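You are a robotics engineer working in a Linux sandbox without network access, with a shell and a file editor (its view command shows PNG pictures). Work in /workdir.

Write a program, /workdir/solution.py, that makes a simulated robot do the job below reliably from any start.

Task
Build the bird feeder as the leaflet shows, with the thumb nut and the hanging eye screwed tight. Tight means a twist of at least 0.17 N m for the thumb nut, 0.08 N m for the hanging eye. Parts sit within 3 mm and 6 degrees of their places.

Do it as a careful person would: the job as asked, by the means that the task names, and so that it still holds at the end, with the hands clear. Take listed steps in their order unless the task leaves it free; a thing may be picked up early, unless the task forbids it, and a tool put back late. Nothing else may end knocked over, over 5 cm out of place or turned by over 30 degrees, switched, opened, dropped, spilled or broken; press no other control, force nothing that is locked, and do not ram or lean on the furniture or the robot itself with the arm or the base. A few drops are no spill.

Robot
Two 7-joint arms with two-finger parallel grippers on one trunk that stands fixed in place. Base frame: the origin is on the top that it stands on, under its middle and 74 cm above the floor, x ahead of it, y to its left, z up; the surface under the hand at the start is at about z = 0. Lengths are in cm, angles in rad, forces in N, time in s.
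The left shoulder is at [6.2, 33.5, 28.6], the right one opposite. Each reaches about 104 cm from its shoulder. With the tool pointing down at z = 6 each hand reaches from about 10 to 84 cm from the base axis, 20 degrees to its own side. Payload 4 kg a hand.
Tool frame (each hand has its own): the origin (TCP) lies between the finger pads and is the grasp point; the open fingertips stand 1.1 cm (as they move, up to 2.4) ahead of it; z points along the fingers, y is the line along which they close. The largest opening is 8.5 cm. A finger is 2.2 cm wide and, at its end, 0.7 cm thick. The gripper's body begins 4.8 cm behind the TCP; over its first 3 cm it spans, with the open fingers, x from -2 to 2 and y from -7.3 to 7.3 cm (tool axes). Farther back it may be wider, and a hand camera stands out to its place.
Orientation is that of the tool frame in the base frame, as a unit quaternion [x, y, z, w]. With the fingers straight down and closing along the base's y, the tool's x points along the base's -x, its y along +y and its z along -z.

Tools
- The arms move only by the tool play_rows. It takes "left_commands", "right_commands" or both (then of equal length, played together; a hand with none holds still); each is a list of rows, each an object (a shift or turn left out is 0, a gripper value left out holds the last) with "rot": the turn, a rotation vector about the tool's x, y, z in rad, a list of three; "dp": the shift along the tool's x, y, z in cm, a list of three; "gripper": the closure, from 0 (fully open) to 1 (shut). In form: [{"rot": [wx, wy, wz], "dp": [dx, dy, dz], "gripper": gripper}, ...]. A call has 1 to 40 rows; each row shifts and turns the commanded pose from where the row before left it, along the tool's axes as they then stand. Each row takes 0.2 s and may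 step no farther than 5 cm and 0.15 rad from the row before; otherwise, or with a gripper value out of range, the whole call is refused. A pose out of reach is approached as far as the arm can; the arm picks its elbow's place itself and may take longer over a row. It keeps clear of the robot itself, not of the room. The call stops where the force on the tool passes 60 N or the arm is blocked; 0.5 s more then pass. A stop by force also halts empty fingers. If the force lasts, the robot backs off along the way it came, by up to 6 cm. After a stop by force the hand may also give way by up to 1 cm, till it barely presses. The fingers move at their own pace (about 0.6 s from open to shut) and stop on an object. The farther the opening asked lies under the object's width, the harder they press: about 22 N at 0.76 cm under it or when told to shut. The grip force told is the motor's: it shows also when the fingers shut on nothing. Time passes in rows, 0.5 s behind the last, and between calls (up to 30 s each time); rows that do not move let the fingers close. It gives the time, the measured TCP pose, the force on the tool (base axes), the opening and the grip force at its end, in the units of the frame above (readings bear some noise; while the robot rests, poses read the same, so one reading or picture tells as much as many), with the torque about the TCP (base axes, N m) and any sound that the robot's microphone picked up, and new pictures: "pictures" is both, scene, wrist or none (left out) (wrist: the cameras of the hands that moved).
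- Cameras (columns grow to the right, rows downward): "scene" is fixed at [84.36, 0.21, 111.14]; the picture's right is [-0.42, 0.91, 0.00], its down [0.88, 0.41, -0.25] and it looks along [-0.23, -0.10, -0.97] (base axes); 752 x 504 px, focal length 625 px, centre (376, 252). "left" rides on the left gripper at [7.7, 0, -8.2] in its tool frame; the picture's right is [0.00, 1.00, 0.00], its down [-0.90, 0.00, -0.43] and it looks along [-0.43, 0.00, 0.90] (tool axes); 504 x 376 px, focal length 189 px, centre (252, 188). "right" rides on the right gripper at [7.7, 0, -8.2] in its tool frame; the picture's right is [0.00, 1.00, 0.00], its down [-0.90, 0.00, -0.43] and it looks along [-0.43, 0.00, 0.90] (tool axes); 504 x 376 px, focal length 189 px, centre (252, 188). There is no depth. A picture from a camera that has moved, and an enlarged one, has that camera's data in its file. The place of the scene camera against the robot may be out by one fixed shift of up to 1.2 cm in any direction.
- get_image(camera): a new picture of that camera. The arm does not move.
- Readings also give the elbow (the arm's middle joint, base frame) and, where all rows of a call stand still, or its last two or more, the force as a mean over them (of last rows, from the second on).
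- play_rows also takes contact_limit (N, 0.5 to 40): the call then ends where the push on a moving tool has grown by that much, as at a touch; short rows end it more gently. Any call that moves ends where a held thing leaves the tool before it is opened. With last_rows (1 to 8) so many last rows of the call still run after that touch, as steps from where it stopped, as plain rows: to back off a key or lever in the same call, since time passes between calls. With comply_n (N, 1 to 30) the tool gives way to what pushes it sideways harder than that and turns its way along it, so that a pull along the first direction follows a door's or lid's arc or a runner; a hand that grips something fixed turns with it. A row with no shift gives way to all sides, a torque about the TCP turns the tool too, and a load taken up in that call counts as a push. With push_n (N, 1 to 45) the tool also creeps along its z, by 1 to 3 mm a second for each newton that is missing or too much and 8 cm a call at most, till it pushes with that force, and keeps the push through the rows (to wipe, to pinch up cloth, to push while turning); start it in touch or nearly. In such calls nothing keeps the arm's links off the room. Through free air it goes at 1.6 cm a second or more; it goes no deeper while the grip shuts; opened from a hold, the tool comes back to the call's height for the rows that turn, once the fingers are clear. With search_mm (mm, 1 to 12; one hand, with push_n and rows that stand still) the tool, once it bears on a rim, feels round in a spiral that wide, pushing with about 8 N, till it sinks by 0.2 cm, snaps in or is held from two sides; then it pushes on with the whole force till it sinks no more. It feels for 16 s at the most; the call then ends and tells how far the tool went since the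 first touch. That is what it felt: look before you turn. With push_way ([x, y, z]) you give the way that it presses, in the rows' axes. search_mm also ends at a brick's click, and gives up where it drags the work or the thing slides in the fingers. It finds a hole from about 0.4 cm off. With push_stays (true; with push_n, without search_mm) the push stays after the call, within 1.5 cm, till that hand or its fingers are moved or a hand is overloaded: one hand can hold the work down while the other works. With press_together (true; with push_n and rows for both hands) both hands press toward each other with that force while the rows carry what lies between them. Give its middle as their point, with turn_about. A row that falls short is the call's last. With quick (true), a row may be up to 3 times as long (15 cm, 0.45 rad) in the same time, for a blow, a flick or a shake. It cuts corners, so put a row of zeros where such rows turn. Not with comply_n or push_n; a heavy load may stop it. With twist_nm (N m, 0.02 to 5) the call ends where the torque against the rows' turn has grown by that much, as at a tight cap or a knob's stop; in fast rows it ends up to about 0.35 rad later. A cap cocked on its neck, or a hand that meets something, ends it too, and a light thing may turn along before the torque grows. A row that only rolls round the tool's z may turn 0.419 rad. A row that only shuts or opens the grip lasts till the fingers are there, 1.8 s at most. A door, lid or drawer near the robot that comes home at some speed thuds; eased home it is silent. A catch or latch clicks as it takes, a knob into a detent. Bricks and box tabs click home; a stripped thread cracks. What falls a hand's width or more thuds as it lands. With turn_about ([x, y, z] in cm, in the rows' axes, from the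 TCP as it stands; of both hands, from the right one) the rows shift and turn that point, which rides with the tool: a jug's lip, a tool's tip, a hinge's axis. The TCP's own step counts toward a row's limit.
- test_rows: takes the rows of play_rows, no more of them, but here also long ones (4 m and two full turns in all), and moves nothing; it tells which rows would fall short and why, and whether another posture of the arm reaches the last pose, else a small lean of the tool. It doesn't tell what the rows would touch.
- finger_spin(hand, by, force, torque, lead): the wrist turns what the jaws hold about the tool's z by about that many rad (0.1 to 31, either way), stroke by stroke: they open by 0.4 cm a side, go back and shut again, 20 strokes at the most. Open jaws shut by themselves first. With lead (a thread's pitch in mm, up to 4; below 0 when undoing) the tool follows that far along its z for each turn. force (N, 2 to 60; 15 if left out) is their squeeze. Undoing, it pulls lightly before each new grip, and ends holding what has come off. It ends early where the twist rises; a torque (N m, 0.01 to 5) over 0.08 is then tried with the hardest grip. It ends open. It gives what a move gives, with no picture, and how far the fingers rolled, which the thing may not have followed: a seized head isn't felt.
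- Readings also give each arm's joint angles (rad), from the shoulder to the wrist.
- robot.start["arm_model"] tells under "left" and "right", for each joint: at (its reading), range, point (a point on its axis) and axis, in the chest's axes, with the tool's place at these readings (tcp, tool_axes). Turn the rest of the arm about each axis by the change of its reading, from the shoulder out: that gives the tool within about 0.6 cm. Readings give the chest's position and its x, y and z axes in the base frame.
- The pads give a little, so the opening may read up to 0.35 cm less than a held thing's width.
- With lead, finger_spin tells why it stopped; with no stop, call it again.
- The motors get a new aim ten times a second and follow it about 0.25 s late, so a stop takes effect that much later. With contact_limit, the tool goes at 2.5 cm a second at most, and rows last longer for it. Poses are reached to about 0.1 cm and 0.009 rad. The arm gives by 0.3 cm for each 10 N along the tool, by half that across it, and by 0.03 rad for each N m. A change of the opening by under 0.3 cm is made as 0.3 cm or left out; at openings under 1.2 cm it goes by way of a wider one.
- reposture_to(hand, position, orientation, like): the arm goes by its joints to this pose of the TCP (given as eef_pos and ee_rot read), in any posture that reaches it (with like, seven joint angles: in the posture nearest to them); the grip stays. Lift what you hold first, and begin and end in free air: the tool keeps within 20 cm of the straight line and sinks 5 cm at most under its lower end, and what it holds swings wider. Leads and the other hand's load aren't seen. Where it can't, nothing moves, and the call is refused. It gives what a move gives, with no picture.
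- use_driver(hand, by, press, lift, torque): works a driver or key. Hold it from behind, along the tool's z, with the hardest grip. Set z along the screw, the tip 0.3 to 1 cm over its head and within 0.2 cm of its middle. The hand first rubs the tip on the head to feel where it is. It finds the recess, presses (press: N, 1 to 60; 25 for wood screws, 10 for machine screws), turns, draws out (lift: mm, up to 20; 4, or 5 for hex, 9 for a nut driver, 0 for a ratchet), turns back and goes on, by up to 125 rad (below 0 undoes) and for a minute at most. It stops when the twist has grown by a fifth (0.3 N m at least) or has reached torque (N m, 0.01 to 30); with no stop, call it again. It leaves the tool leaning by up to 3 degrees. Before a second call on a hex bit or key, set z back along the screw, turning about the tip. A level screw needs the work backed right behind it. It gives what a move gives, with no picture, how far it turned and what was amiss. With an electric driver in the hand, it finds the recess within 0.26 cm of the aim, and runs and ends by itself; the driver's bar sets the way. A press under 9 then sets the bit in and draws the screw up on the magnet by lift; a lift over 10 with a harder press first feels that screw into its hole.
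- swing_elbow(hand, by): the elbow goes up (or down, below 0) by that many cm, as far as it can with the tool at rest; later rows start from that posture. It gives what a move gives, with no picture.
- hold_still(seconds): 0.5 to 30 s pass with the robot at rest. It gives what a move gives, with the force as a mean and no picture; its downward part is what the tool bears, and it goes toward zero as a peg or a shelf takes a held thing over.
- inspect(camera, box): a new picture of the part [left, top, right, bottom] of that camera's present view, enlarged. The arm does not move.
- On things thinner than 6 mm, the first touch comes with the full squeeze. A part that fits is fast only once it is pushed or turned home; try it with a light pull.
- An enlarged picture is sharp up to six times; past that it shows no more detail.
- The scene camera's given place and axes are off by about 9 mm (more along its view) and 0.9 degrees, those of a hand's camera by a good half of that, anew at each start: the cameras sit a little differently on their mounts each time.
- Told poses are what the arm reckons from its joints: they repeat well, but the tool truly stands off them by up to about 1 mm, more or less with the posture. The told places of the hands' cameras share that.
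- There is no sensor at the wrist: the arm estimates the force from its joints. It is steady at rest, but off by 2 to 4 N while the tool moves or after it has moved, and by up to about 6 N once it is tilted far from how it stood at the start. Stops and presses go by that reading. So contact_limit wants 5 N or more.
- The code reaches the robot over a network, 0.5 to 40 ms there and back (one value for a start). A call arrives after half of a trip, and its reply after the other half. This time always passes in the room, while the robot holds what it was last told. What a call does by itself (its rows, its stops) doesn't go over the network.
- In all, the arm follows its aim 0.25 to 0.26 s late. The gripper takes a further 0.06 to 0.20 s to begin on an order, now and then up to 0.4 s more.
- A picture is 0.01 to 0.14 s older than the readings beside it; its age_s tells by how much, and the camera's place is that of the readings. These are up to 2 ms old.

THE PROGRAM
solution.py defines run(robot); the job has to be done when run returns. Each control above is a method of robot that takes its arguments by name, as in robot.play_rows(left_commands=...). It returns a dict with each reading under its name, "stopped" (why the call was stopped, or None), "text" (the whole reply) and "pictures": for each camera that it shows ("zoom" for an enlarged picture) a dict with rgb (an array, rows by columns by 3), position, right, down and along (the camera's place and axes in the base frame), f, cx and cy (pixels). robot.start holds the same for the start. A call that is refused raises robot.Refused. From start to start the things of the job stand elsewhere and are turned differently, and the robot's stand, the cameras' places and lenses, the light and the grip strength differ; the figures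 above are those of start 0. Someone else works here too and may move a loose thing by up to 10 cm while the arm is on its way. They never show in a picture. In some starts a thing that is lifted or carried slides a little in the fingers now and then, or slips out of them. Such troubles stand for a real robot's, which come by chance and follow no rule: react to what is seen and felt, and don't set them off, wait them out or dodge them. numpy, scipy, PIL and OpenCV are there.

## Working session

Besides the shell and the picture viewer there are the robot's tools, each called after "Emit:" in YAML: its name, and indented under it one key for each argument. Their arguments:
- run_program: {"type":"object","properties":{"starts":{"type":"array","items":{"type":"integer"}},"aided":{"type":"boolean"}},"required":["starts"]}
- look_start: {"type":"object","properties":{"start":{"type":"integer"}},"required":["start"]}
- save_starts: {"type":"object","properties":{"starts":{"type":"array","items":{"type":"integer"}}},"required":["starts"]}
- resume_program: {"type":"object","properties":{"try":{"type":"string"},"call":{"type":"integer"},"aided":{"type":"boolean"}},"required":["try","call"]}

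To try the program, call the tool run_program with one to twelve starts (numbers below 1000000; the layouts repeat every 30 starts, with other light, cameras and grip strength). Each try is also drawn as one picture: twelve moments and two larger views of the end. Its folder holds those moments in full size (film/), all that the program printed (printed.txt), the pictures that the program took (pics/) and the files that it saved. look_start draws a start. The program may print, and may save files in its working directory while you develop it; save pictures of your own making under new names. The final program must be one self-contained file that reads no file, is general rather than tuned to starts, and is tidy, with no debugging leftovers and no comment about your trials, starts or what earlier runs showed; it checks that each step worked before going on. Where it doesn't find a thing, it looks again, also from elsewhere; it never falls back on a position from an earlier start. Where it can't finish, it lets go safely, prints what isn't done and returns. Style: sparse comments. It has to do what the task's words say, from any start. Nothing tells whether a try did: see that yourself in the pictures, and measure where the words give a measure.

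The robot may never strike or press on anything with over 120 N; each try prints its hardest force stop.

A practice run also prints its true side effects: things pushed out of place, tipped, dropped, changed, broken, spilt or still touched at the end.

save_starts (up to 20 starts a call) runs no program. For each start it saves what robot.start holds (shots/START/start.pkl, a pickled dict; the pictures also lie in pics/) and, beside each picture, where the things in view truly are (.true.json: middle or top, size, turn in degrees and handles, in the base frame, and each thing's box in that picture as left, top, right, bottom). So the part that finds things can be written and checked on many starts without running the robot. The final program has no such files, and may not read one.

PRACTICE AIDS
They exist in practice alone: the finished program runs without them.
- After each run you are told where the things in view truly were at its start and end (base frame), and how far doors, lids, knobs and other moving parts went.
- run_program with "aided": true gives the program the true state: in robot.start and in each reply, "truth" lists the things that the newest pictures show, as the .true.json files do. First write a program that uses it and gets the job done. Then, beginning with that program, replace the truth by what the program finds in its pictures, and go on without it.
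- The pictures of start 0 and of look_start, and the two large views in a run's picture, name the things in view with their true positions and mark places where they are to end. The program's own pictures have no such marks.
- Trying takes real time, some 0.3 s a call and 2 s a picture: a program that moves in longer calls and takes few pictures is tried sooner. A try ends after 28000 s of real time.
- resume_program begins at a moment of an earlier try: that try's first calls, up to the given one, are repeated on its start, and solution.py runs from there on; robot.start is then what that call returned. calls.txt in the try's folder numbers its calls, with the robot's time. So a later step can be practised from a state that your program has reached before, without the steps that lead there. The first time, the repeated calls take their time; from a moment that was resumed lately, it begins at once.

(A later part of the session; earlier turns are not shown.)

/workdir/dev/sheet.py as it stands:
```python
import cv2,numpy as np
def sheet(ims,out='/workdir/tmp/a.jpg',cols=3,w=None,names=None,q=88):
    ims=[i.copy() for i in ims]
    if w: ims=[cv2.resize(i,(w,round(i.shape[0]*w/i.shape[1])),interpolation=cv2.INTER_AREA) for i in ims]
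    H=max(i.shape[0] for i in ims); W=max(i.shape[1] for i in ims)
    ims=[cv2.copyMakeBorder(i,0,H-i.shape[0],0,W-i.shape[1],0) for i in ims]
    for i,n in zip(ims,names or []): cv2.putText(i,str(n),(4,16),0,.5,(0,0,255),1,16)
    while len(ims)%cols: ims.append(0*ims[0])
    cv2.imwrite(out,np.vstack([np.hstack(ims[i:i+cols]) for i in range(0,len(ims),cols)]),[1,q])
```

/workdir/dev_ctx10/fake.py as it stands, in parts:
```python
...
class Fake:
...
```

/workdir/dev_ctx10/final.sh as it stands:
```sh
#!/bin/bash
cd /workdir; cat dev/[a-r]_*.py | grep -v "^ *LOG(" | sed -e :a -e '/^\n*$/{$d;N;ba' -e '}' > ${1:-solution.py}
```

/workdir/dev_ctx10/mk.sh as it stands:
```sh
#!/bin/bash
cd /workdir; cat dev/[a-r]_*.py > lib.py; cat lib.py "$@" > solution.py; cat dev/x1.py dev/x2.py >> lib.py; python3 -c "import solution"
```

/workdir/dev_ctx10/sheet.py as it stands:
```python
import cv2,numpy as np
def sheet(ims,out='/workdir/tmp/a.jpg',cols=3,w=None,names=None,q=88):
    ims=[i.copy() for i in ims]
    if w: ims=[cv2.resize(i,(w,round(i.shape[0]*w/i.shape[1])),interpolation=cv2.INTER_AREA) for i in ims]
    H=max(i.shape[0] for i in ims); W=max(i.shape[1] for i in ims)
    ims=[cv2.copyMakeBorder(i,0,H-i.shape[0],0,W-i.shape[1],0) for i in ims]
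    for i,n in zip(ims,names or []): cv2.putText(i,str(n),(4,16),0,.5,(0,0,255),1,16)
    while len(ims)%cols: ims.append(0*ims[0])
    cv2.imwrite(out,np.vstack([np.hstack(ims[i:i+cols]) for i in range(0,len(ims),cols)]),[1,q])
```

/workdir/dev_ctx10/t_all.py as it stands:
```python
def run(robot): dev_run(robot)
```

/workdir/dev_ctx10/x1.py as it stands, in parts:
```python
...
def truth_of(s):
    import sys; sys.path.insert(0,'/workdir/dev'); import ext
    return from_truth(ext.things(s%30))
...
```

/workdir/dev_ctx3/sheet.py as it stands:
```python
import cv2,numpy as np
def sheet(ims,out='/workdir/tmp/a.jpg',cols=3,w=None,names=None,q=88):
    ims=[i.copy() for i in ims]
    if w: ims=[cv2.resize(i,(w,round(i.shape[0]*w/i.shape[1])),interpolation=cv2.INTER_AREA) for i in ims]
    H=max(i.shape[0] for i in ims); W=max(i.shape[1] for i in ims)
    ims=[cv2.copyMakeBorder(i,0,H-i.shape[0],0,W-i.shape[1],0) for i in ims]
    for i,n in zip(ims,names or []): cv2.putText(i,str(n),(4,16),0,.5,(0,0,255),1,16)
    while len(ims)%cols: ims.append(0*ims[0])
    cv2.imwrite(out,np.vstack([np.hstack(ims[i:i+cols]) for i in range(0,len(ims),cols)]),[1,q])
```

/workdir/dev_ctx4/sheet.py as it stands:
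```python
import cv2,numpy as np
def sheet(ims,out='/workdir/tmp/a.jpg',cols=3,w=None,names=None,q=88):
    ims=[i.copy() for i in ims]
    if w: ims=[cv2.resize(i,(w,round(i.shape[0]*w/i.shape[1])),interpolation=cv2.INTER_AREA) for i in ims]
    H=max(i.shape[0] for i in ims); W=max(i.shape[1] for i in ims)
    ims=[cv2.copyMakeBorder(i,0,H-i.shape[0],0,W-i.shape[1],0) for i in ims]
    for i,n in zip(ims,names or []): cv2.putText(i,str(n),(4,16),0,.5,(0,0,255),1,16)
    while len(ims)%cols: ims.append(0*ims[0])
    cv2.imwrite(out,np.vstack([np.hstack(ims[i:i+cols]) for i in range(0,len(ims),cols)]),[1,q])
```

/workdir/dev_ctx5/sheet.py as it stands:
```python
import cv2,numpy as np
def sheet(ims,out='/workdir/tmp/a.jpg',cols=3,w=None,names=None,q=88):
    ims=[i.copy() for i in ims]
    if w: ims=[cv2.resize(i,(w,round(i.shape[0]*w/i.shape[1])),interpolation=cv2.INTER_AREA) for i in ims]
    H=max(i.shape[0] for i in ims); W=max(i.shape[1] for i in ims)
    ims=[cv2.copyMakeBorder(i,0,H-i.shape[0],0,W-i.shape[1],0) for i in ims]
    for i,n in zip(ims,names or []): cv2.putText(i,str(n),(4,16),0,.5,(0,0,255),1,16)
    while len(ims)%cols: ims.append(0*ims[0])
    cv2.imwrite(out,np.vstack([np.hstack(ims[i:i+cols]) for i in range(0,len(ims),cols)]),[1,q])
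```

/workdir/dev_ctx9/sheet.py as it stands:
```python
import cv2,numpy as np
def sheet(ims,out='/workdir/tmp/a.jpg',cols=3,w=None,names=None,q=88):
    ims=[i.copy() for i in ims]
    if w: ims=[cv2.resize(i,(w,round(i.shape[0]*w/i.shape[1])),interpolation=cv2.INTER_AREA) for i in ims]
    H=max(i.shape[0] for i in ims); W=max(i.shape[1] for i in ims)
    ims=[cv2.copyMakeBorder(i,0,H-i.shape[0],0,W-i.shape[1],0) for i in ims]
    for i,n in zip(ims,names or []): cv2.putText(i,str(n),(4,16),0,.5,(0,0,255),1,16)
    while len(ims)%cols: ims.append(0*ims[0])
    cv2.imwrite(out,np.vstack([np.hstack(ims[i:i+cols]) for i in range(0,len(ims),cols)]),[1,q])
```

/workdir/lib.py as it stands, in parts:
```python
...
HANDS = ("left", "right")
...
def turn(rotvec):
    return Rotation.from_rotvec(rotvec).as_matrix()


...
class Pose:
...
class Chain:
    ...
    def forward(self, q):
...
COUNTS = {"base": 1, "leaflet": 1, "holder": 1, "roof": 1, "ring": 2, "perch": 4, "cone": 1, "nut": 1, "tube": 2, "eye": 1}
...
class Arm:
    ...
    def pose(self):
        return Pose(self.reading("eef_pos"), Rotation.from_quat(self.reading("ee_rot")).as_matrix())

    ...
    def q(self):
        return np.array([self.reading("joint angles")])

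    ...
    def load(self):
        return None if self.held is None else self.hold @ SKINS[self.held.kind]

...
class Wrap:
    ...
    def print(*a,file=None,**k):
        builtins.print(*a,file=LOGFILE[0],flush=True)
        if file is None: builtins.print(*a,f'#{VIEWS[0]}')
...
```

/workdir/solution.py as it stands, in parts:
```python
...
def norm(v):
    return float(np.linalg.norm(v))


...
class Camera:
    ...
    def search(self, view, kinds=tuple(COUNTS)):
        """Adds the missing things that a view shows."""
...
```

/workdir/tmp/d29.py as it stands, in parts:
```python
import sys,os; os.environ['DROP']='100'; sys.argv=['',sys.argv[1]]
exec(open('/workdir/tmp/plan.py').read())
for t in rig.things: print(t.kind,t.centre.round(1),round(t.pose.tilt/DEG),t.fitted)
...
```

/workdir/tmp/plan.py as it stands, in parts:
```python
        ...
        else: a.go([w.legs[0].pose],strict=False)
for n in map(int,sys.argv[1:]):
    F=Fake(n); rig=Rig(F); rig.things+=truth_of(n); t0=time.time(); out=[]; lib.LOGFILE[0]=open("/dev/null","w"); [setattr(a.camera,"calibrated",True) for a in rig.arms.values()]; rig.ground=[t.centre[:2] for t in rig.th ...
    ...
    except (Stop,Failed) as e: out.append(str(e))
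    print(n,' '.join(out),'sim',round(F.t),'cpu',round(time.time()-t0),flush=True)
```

```bash
cd /workdir && awk '$2>455 && $2<530' runs/043_start509/calls.txt | tr '\n' ';'; echo; ls runs/043_start509/pics | sed -n 1,4p; python3 - <<'E'
import json,glob
for f in sorted(glob.glob('/workdir/runs/043_start509/pics/*.json')):
    d=json.load(open(f))
    n=int(f.split('/')[-1][:3])
    if 135<n<175: print(f.split('/')[-1], d.get('time'), [round(x) for x in d['position']], end=' | ')
print(d.keys())
E
```

```text
375 456.3 s play_rows;376 459.4 s reposture_to;377 459.4 s test_rows;378 462.1 s play_rows;379 463.0 s play_rows;380 463.0 s get_image;381 463.1 s get_image;382 463.1 s inspect;383 463.2 s get_image;384 465.6 s test_rows;385 466.4 s play_rows;386 467.1 s play_rows;387 467.1 s get_image;388 467.1 s get_image;389 467.2 s inspect;390 468.2 s play_rows;391 470.7 s play_rows;392 470.8 s inspect;393 472.7 s play_rows;394 472.8 s inspect;395 474.4 s play_rows;396 474.5 s inspect;397 475.5 s test_rows;398 478.2 s play_rows;399 479.0 s reposture_to;400 479.0 s get_image;401 479.8 s test_rows;402 481.3 s play_rows;403 483.2 s reposture_to;404 485.2 s reposture_to;405 487.0 s reposture_to;406 489.0 s reposture_to;407 490.8 s reposture_to;408 492.7 s reposture_to;409 492.7 s test_rows;410 493.4 s play_rows;411 493.4 s get_image;412 494.3 s test_rows;413 503.0 s play_rows;414 506.5 s play_rows;415 506.5 s get_image;416 506.6 s test_rows;417 508.2 s play_rows;418 508.2 s get_image;419 508.7 s test_rows;420 509.4 s play_rows;421 511.4 s reposture_to;422 513.5 s reposture_to;423 515.6 s reposture_to;424 517.7 s reposture_to;425 519.8 s reposture_to;426 519.8 s test_rows;427 520.5 s play_rows;428 520.6 s test_rows;429 523.9 s play_rows;430 523.9 s get_image;431 524.8 s test_rows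;432 527.8 s play_rows;433 527.8 s inspect;434 527.9 s test_rows;
000_left.json
000_left.png
000_right.json
000_right.png
136_zoom.json None [39, 16, 13] | 141_zoom.json None [39, 16, 9] | 146_zoom.json None [42, 15, 14] | 147_scene.json None [-23, 35, 135] | 151_left.json None [31, 66, 13] | 152_scene.json None [-23, 35, 135] | 153_zoom.json None [31, 66, 13] | 156_zoom.json None [31, 66, 6] | 158_zoom.json None [31, 66, 6] | 160_zoom.json None [31, 66, 13] | 164_zoom.json None [31, 41, 13] | 165_zoom.json None [31, 41, 13] | 167_zoom.json None [31, 40, 10] | 168_zoom.json None [31, 40, 10] | 171_zoom.json None [31, 40, 6] | dict_keys(['position', 'right', 'down', 'along', 'f', 'cx', 'cy', 'age_s'])
```

```bash
cd /workdir && python3 - <<'E'
import json,glob,sys
sys.path[:0]=['/workdir/dev']
from sheet import *
import numpy as np
from PIL import Image
ims=[];names=[]
for f in sorted(glob.glob('/workdir/runs/043_start509/pics/*.json')):
    d=json.load(open(f))
    n=int(f.split('/')[-1][:3])
    if n in (387,388,396,400,411,415):
        print(f.split('/')[-1], [round(x) for x in d['position']])
        ims.append(np.array(Image.open(f[:-4]+'png').convert('RGB'))); names.append(f.split('/')[-1])
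sheet(ims,cols=3,w=420,names=names)
E
```

```text
388_zoom.json [29, 15, 36]
411_right.json [0, 13, 12]
```

View /workdir/tmp/a.jpg

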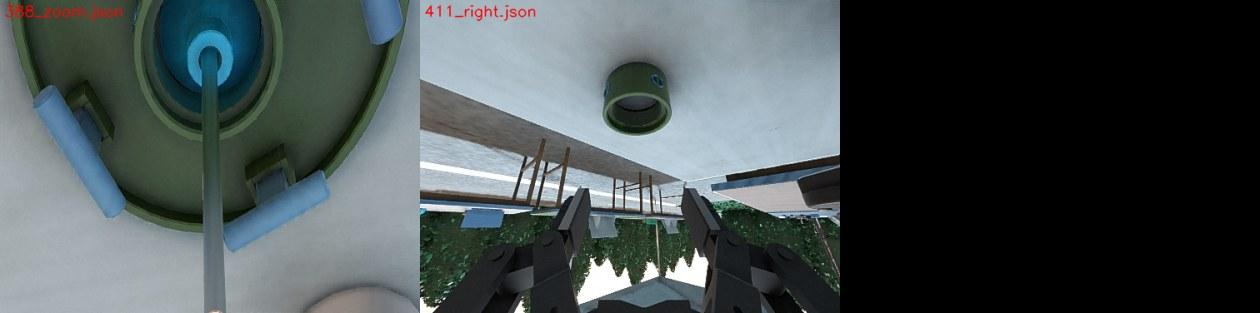

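```bash
cd /workdir && cat dev/x1.py dev/x2.py | head -100; grep -l "slipped" runs/03[3-9]*/printed.txt runs/04*/printed.txt | wc -l; f=$(grep -l "slipped" runs/041*/log.txt | head -1); echo $f; grep -n -B6 -A3 "slipped" $f | cut -c1-220 | head -40
```

```text
import pickle, time, json
NAMES={'feeder base':'base','perch':'perch','seed cone':'cone','port ring':'ring','seed tube':'tube','feeder roof':'roof','thumb nut':'nut','hanging eye':'eye','leaflet':'leaflet','perch holder':'holder'}
def from_truth(T):
    out=[]
    for t in T:
        k=NAMES[t['name']]; R=rot_z(t['yaw']*DEG)
        if t['tilt']: R=R@rot_x(t['tilt']*DEG)
        out.append(Thing(k,Pose(np.array(t['centre'])-R@vec(0,0,t['size'][2]/2),R)))
        if not t['tilt']: out[-1].pose.p[2]=t['foot_top_z'][0]
    return out
def overlay(view,things,others=(),gamma=.7,col=(0,0,255)):
    im=(255*(view.rgb[:,:,::-1]/255.)**gamma).astype(np.uint8).copy()
    for t in things:
        P,W,O=seen_edges(view,t,[o for o in others if o is not t],500)
        for u,o in zip(view.project(t.pose@P),O):
            x,y=np.rint(u).astype(int); im[y,x]=col if o else (255,0,255)
    return im
def fingers(gap):
    p,r=hand_solids(gap); return p+r[:7]
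def load_view(fn,which='zoom',err=None):
    d=pickle.load(open(fn,'rb')); return View(d[which],err,table_colour(View(d['full'])),(Pose(*d['pose']),fingers(d['gap'])))
def truth_of(s):
    import sys; sys.path.insert(0,'/workdir/dev'); import ext
    return from_truth(ext.things(s%30))
def show(p): return f"{np.round(p.p,3)} yaw {p.yaw/DEG:.2f} tilt {np.round(p.R[:2,2]/DEG,2)}"
import base64, os
import inspect as _insp
np.set_printoptions(legacy='1.25',suppress=True)
def forces(a): return f"F{np.round(a.reading('force'),1)} M{np.round(a.reading('moment'),2)}"
import builtins; T0=time.time()
LOGFILE=[None]; VIEWS=[0]; CALLS=[0]
def LOG(*a): print('  ',*a,f'#{VIEWS[0]}',file=LOGFILE[0],flush=True)
def record_views(cls):
    old=cls.view
    def view(s,*a,**k):
        v=old(s,*a,**k); rig=s.rig; VIEWS[0]+=1; st=_insp.stack(0); arm=getattr(s,'arm',None)
        pickle.dump(dict(jpg=cv2.imencode('.jpg',v.rgb,[1,97,cv2.IMWRITE_JPEG_SAMPLING_FACTOR,cv2.IMWRITE_JPEG_SAMPLING_FACTOR_444])[1],told=(v.told.p,v.told.R),f=v.f,mid=v.middle,err=(s.error.p,s.error.R),white=s.white,tool=arm and (arm.pose.p,arm.pose.R),gap=arm and arm.gap,balls=v.balls,
          things=[(t.kind,t.pose.p,t.pose.R,t.doubt,t.fitted) for t in rig.things],held=rig.things.index(arm.held) if arm and arm.held else None,by=[f.function for f in st[1:5]],time=rig.state['time'],arm=s.name,truth=rig.state.get('truth')),open(f'v_{VIEWS[0]:03d}.pkl','wb'))
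        return v
    cls.view=view
def recorded(fn):
    d=pickle.load(open(fn,'rb')); p,R=d['told']
    v=View(dict(rgb=cv2.imdecode(d['jpg'],1),position=p,right=R[:,0],down=R[:,1],along=R[:,2],f=d['f'],cx=d['mid'][0]+.5,cy=d['mid'][1]+.5),Pose(*d['err']),d['white'],d['tool'] and (Pose(*d['tool']),fingers(d['gap'])),d.get('balls',()))
    v.things=[Thing(k,Pose(p,R),do,f) for k,p,R,do,f in d['things']]; v.held=None if d['held'] is None else v.things[d['held']]; v.by=d['by']; v.tool=d['tool'] and Pose(*d['tool']); v.time=d['time']; v.gap=d['gap']; v.name=d['arm']; v.truth=d.get('truth')
    return v
def save_state(rig,name,extra=None):
    cam=lambda c:dict(err=(c.error.p,c.error.R),cal=c.calibrated,white=c.white)
    d=dict(things=[(t.kind,t.pose.p,t.pose.R,t.doubt,t.fitted) for t in rig.things],
      arms={n:dict(cam(a.camera),held=rig.things.index(a.held) if a.held else None,hold=(a.hold.p,a.hold.R) if a.held else None,aim=(a.aim.p,a.aim.R),grip=(a.grip.tool.p,a.grip.tool.R,a.grip.width,a.grip.cost,a.grip.final) if a.held else None) for n,a in rig.arms.items()},
      scene=cam(rig.scene),start=rig.first,ground=rig.ground,active=rig.active and rig.active.name,extra=extra,lost={k:(p.p,p.R) for k,p in rig.lost.items()},state={k:v for k,v in rig.state.items() if k!='pictures'})
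    pickle.dump(d,open(f'state_{name}.pkl','wb'))
def load_state(rig,d):
    rig.things=[Thing(k,Pose(p,R),do,f) for k,p,R,do,f in d['things']]
    def cam(c,e): c.error=Pose(*e['err']); c.calibrated=e['cal']; c.white=e['white']; c.wide.frame=c.wide.told@c.error
    cam(rig.scene,d['scene'])
    for n,a in rig.arms.items():
        e=d['arms'][n]; cam(a.camera,e); a.aim=Pose(*e['aim'])
        if e['held'] is not None: a.held=rig.things[e['held']]; a.hold=Pose(*e['hold']); g=e['grip']; a.grip=Grip(Pose(*g[:2]),*g[2:])
    rig.ready=True; rig.ground=d['ground']; rig.active=rig.arms.get(d['active']); rig.lost={k:Pose(*p) for k,p in d['lost'].items()}
class Wrap:
    def __init__(s,robot,start): s.r=robot; s.start=start
    def __getattr__(s,k):
        f=getattr(s.r,k)
        if k=='Refused': return f
        def g(**a):
            try: r=f(**a)
            except s.r.Refused as e: LOG('REFUSED',k,str(e)[:200],np.round(a.get('like',0),2)); raise
            CALLS[0]+=1
            if time.time()-T0>5400: builtins.print('TOO LONG'); raise SystemExit
            if k=='test_rows' and 'fall short' in r['text']: LOG('TEST',r['text'][:400])
            if k=='reposture_to': pass
            if r.get('stopped') and 'changed by as much as was asked' not in r['stopped']: LOG('stopped:',r['stopped'][:200])
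            for line in r['text'].splitlines():
                if 'sound' in line.lower() or 'heard' in line.lower(): LOG(line[:150])
            return r
        return g
def dev_run(robot,state=None,stop=None):
    global Rig, advance, print, STEPS
    import builtins, traceback
    LOGFILE[0]=open('log.txt','w'); record_views(HandCamera); record_views(SceneCamera)
    def print(*a,file=None,**k):
        builtins.print(*a,file=LOGFILE[0],flush=True)
        if file is None: builtins.print(*a,f'#{VIEWS[0]}')
    d=state and pickle.load(open(state,'rb')); RealRig,real_advance=Rig,advance
    if d: STEPS=[[STEPS[d['extra'][0]][k] for k in d['extra'][1]]]+STEPS[d['extra'][0]+1:]; skipped=d['extra'][0]
    def Rig(w):
        rig=RealRig(w); rig.first=dict(w.start)
        if d: rig.state.update(robot.start); rig.state.update(robot.hold_still(seconds=.5)); load_state(rig,d)
        return rig
    def advance(rig,seats):
        n=[k for k,s in enumerate(ALL_STEPS) if seats[0] in s][0]
        save_state(rig,f'{CALLS[0]:03d}',(n,[ALL_STEPS[n].index(s) for s in seats])); LOG('-- call',CALLS[0],'t',rig.state['time'])
        if stop is not None: stop(rig,n)
        real_advance(rig,seats)
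    try: main_run(Wrap(robot,d['start'] if d else robot.start))
    except SystemExit: pass
    except Exception: print(traceback.format_exc()[-1500:])
ALL_STEPS=list(STEPS); main_run=run
37
runs/041_start360/log.txt
121-   closed 5.68 0.79 [ 0.   -0.03  0.  ] #122
122-   port -0.5 1.0 #123
123-   hold 0.79 [0.03 0.   0.02] [0.3 0.  0.4] 5.68 #123
124-   -- call 257 t 311.8 #123
125-   stopped: stopped in row 9 (right hand): the held thing left the tool; the commanded pose is now the measured one #123
126-   heard: thud #123
127:Setback: the ring slipped out of the fingers.
128-    #123
129-   -- call 259 t 315.0 #123
130-   spots ring [] #125
```

```bash
cd /workdir && cat > tmp/drops.py <<'E'
import sys,glob,re,pickle,numpy as np,os
sys.path[:0]=['/workdir','/workdir/dev']
rows=[]
for run in sorted(glob.glob('/workdir/runs/0[34]*')):
    if not os.path.exists(run+'/log.txt'): continue
    src=open(run+'/solution.py').read()
    L=open(run+'/log.txt').read().splitlines()
    for i,l in enumerate(L):
        m=re.search(r'the (\w+) slipped',l)
        if not m or not l.startswith('Setback'): continue
        k=m.group(1)
        natural=any('left the tool' in x for x in L[max(0,i-4):i])
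        calls=[int(re.search(r'call (\d+)',x).group(1)) for x in L[i:] if '-- call' in x][:2]
        if not calls: continue
        try: a=pickle.load(open(f'{run}/state_{calls[0]:03d}.pkl','rb'))
        except Exception as e: continue
        p=a['lost'][k][0]; d=None
        if len(calls)>1:
            b=pickle.load(open(f'{run}/state_{calls[1]:03d}.pkl','rb'))
            new=b['ground'][len(a['ground']):]
            if new: d=np.linalg.norm(new[0]-p[:2])
        rows.append((k,round(p[2]),None if d is None else round(d),run[-12:].replace('start',''),natural))
for k in sorted({r[0] for r in rows}):
    print(k,' '.join(f"z{r[1]}:{r[2]}{'' if r[4] else 'f'}"+(f'({r[3]})' if r[2] is None else '') for r in sorted((r for r in rows if r[0]==k),key=lambda r:r[1])))
E
python3 tmp/drops.py
```

```text
cone z7:1f z14:4 z23:Nonef(s/034_6) z23:Nonef(042_408) z29:Nonef(/034_21) z30:Nonef(042_410)
eye z7:0f z7:2 z7:2 z7:0 z17:2 z22:15f z23:Nonef(042_415) z29:Nonef(042_408) z29:Nonef(042_416)
nut z7:5 z7:5 z7:1 z8:1 z23:0f z24:49f
perch z3:Nonef(s/033_7) z3:None(s/033_9) z3:Nonef(/034_16) z3:None(s/034_6) z5:3 z7:5 z7:6f z8:4 z8:Nonef(s/033_7) z8:Nonef(s/033_7) z8:Nonef(s/033_9) z8:Nonef(/034_13) z8:Nonef(/034_22) z8:Nonef(/034_22) z8:Nonef(/034_25) z8:Nonef(042_406) z8:Nonef(042_410) z8:11 z8:Nonef(042_411) z8:Nonef(042_413) z8:Nonef(042_415) z15:7f z26:8 z26:24 z26:7f z28:8 z36:19
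ring z7:2f z7:1f z7:2 z7:1 z7:2 z19:2f z19:4 z21:11 z21:4 z22:6f z23:Nonef(042_405) z23:Nonef(042_410) z24:5 z29:Nonef(/033_11) z29:Nonef(/034_13) z29:Nonef(042_415) z30:Nonef(s/033_7) z30:Nonef(042_406)
roof z5:0 z5:0 z6:0 z7:4 z7:1 z7:0 z21:3 z23:Nonef(/034_13) z23:1 z23:Nonef(042_405) z23:Nonef(042_410) z29:Nonef(/034_21)
tube z7:10f z7:Nonef(s/033_7) z7:0 z23:Nonef(/033_11) z23:Nonef(/034_21) z23:Nonef(042_406) z23:Nonef(042_408) z23:Nonef(042_408) z23:Nonef(042_415) z23:Nonef(042_416) z29:Nonef(/033_29) z29:Nonef(s/034_6) z29:Nonef(042_405) z30:Nonef(042_416)
```

```bash
cd /workdir && cat dev/fake.py; cat dev/ext.py
```

```text
"""Kinematic stand-in for the robot."""
from lib import *
class Fake:
    class Refused(Exception): pass
    def __init__(s,n):
        s.start=pickle.load(open(f'/workdir/shots/{n}/start.pkl','rb')); st=s.start
        s.ch={h:Chain(st['arm_model'][h],np.array(st['chest position'])) for h in HANDS}
        s.aim={h:Pose(st[h+'_eef_pos'],Rotation.from_quat(st[h+'_ee_rot']).as_matrix()) for h in HANDS}
        s.q={h:s.ch[h].settle(np.array([st[h+'_joint angles']]),s.aim[h])[0] for h in HANDS}; s.gap={h:8.5 for h in HANDS}; s.t=0; s.rep=0; s.short=0
    def reply(s,stopped=None,text=''):
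        d=dict(time=s.t,stopped=stopped,text=text)
        for h in HANDS:
            _,_,p,R=s.ch[h].forward(s.q[h]); d.update({h+'_eef_pos':p[0],h+'_ee_rot':Rotation.from_matrix(R[0]).as_quat(),h+'_joint angles':s.q[h][0],h+'_finger_gap':s.gap[h]})
        return d
    def go(s,h,rows):
        q,aim,gap,ch=s.q[h],s.aim[h],s.gap[h],s.ch[h]; short=False
        for r in rows:
            to=aim@Pose(r.get('dp',(0,0,0)),turn(r.get('rot',(0,0,0))))
            for p in aim.steps_to(to,2.5,.07):
                q,left=ch.settle(q,p,2)
                if ch.room(q)[0]<0 or left[0]>.004: short=True; q=np.clip(q,ch.low,ch.high)
            aim=to
            if 'gripper' in r: gap=8.53*(1-r['gripper'])
        return q,aim,gap,short
    def play_rows(s,**k):
        st=None
        for h in HANDS:
            if h+'_commands' in k:
                s.q[h],s.aim[h],s.gap[h],short=s.go(h,k[h+'_commands']); s.t+=.5+.2*len(k[h+'_commands'])
                if short: st='fell short'; s.short+=1
        return s.reply(st)
    def get_image(s,camera): return dict(pictures={camera:s.start['pictures'][camera]})
    def inspect(s,camera,box):
        p=dict(s.start['pictures'][camera]); H,W=p['rgb'].shape[:2]; l,t,r,b=box; k=min(W/(r-l),2.); s.zooms=getattr(s,'zooms',0)+1
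        p['rgb']=cv2.resize(p['rgb'][t:b,l:r],None,fx=k,fy=k,interpolation=cv2.INTER_CUBIC); p['f']*=k; p['cx']=(p['cx']-l)*k; p['cy']=(p['cy']-t)*k
        return dict(pictures=dict(zoom=p))
    def test_rows(s,**k):
        return dict(text='fall short' if any(s.go(h,k[h+'_commands'])[3] for h in HANDS if h+'_commands' in k) else 'ok')
    def reposture_to(s,hand,position,orientation,like):
        s.aim[hand]=Pose(position,Rotation.from_quat(orientation).as_matrix()); s.q[hand]=s.ch[hand].settle(np.array([like]),s.aim[hand])[0]; s.t+=10; s.rep+=1
        return s.reply()
import json,pickle,numpy as np
def things(s):
    th={}
    for k in (s,s+30):
        for c in ['scene','left','right']:
            try: T=json.load(open(f'/workdir/shots/{k}/pics/000_{c}.true.json'))['things']
            except: continue
            for t in T:
                if not any(o['name']==t['name'] and np.linalg.norm(np.subtract(o['centre'],t['centre']))<1.5 for o in th.values()): th[len(th)]=t
    return list(th.values())
if __name__=='__main__':
  for s in range(30):
    T=things(s); out=[]
    for t in T:
        c=np.array(t['centre'][:2]); dl=np.linalg.norm(c-[6,33]); dr=np.linalg.norm(c-[6,-33]); do=np.linalg.norm(c)
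        if t['name'] not in('leaflet','perch holder') and (min(dl,dr)>70 or min(dl,dr)<24 or do<20 or c[0]<12): out.append(f"{t['name'][-5:]}{c.round().tolist()} {dl:.0f}/{dr:.0f}")
    print(s,len(T),out)
```

```bash
cd /workdir && python3 - <<'E'
from PIL import Image
ims=[Image.open(f'/workdir/runs/043_start{s}/film.png').convert('RGB').crop((20,600,620,1000)) for s in (501,502,505,506,508,500)]
W=Image.new('RGB',(1800,800))
for k,im in enumerate(ims): W.paste(im,(k%3*600,k//3*400))
W.save('/workdir/tmp/b.jpg',quality=88)
E
```

```text
(no output)
```

View /workdir/tmp/b.jpg

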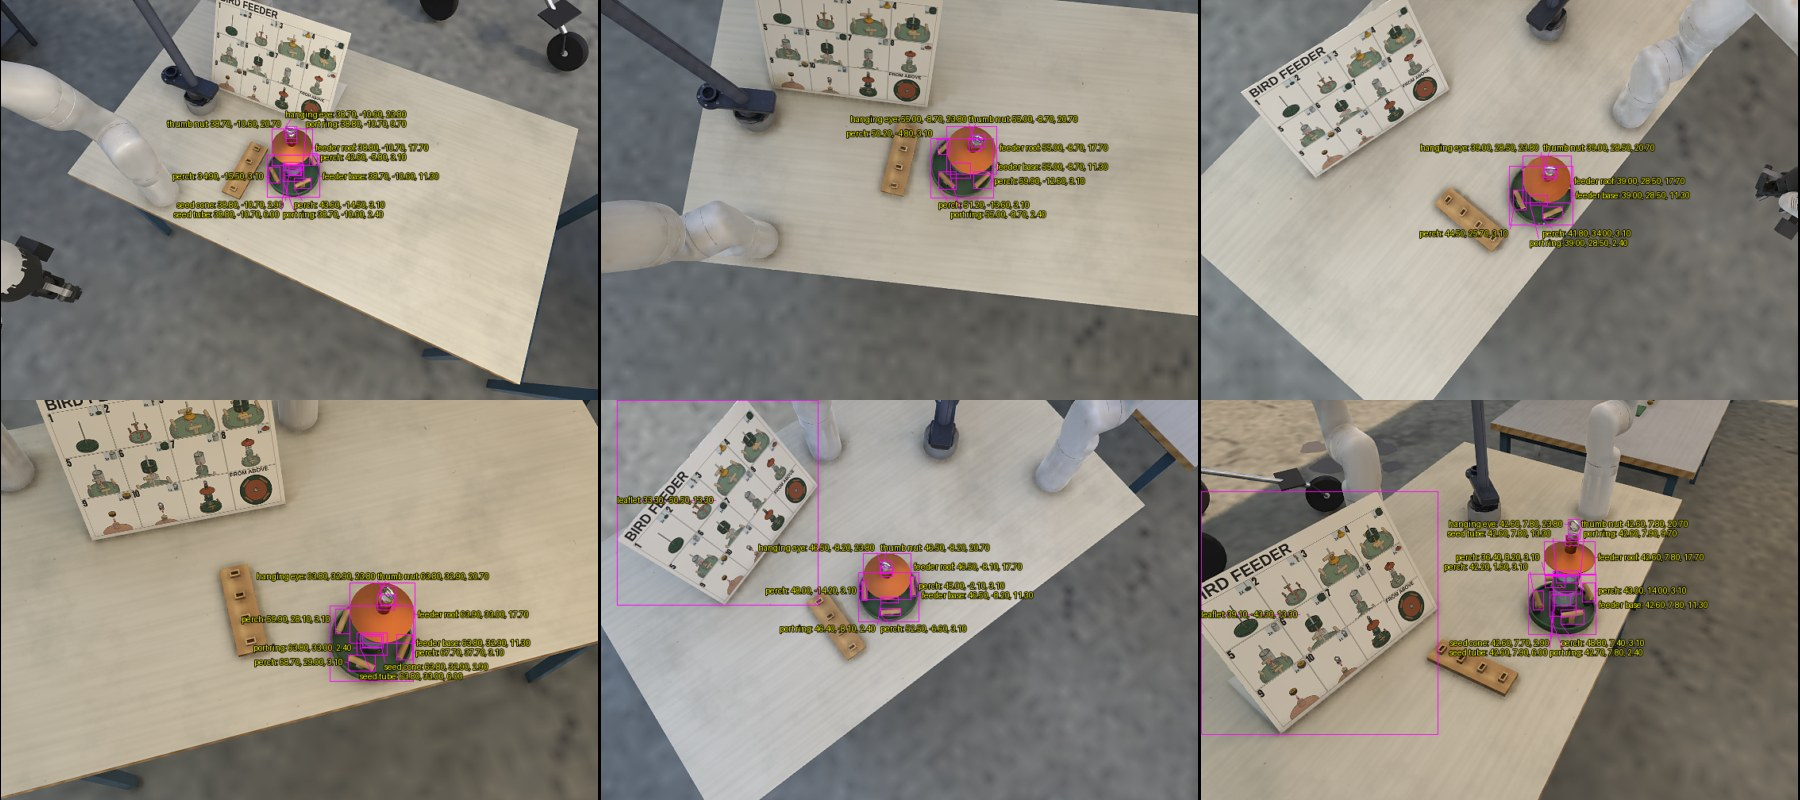

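```bash
cd /workdir && python3 - <<'E'
s=open('tmp/plan.py').read()
s=s.replace("for n in map(int,sys.argv[1:]):","""TR=[]
_go=Fake.play_rows; _rep=Fake.reposture_to
def pr(s,**k):
    for h in HANDS:
        if h+'_commands' in k and rig.arms[h].held:
            aim=s.aim[h]
            for r in k[h+'_commands']:
                aim=aim@Pose(r.get('dp',(0,0,0)),turn(r.get('rot',(0,0,0)))); TR.append((*aim.p,.2,0,list(COUNTS).index(rig.arms[h].held.kind)))
    return _go(s,**k)
def rp(s,hand,position,orientation,like):
    if rig.arms[hand].held:
        for p in s.ch[hand].forward(np.linspace(s.q[hand][0],like,6)[1:])[2]: TR.append((*p,.4,1,list(COUNTS).index(rig.arms[hand].held.kind)))
    return _rep(s,hand,position,orientation,like)
Fake.play_rows=pr; Fake.reposture_to=rp
for n in map(int,sys.argv[1:]):
    TR.clear()""")
s=s.replace("    print(n,' '.join(out)","    pickle.dump((np.array(TR),np.array(rig.ground),[(t.kind,t.pose.p,t.pose.yaw) for t in truth_of(n)]),open(f'/workdir/tmp/carry_{n}.pkl','wb'))\n    print(n,' '.join(out)")
open('tmp/plan2.py','w').write(s)
E
bash dev/mk.sh dev/x1.py dev/x2.py dev/t_all.py; bash dev/final.sh; bash tmp/all.sh tmp/plan2.py 330 > tmp/plan_before.txt; cat > tmp/carry.py <<'E'
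import pickle,numpy as np,cv2,sys
tiles=[];tot=np.zeros(7)
for n in range(30):
    T,G,th=pickle.load(open(f'/workdir/tmp/carry_{n}.pkl','rb'))
    hull=cv2.convexHull(G.astype(np.float32)); d=np.array([-cv2.pointPolygonTest(hull,(x,y),True) for x,y in T[:,:2]]); w=T[:,3]
    tot+=[w.sum(),w[T[:,4]>0].sum(),w[d>3].sum(),w[d>8].sum(),w[(d>8)&(T[:,4]>0)].sum(),w[T[:,2]>33].sum(),w[T[:,2]>45].sum()]
    p=pickle.load(open(f'/workdir/shots/{n}/start.pkl','rb'))['pictures']['scene']
    c=G.mean(0); S=2.2; N=300
    u,v=np.meshgrid(np.arange(N),np.arange(N)); P=np.stack([c[0]-(v-N/2)/S,c[1]-(u-N/2)/S,0*u],-1)-p['position']
    z=P@p['along']; im=cv2.remap(p['rgb'][:,:,::-1].copy(),(p['cx']+p['f']*(P@p['right'])/z).astype('f'),(p['cy']+p['f']*(P@p['down'])/z).astype('f'),1)
    for x,y,zz,_,k,_ in T: cv2.circle(im,(int(N/2-(y-c[1])*S),int(N/2-(x-c[0])*S)),1,(0,0,255) if k else (255,0,0),-1)
    cv2.putText(im,str(n),(3,15),0,.5,(0,255,255),1); tiles.append(im)
print('per run: carry s, hop s, out>3, out>8, of which hop, z>33, z>45',(tot/30).round(1))
cv2.imwrite('/workdir/tmp/b.jpg',np.vstack([np.hstack(tiles[k:k+6]) for k in range(0,30,6)]))
E
python3 tmp/carry.py
```

```text
per run: carry s, hop s, out>3, out>8, of which hop, z>33, z>45 [92.  19.6  4.8  3.2  3.2 16.9  3.8]
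```

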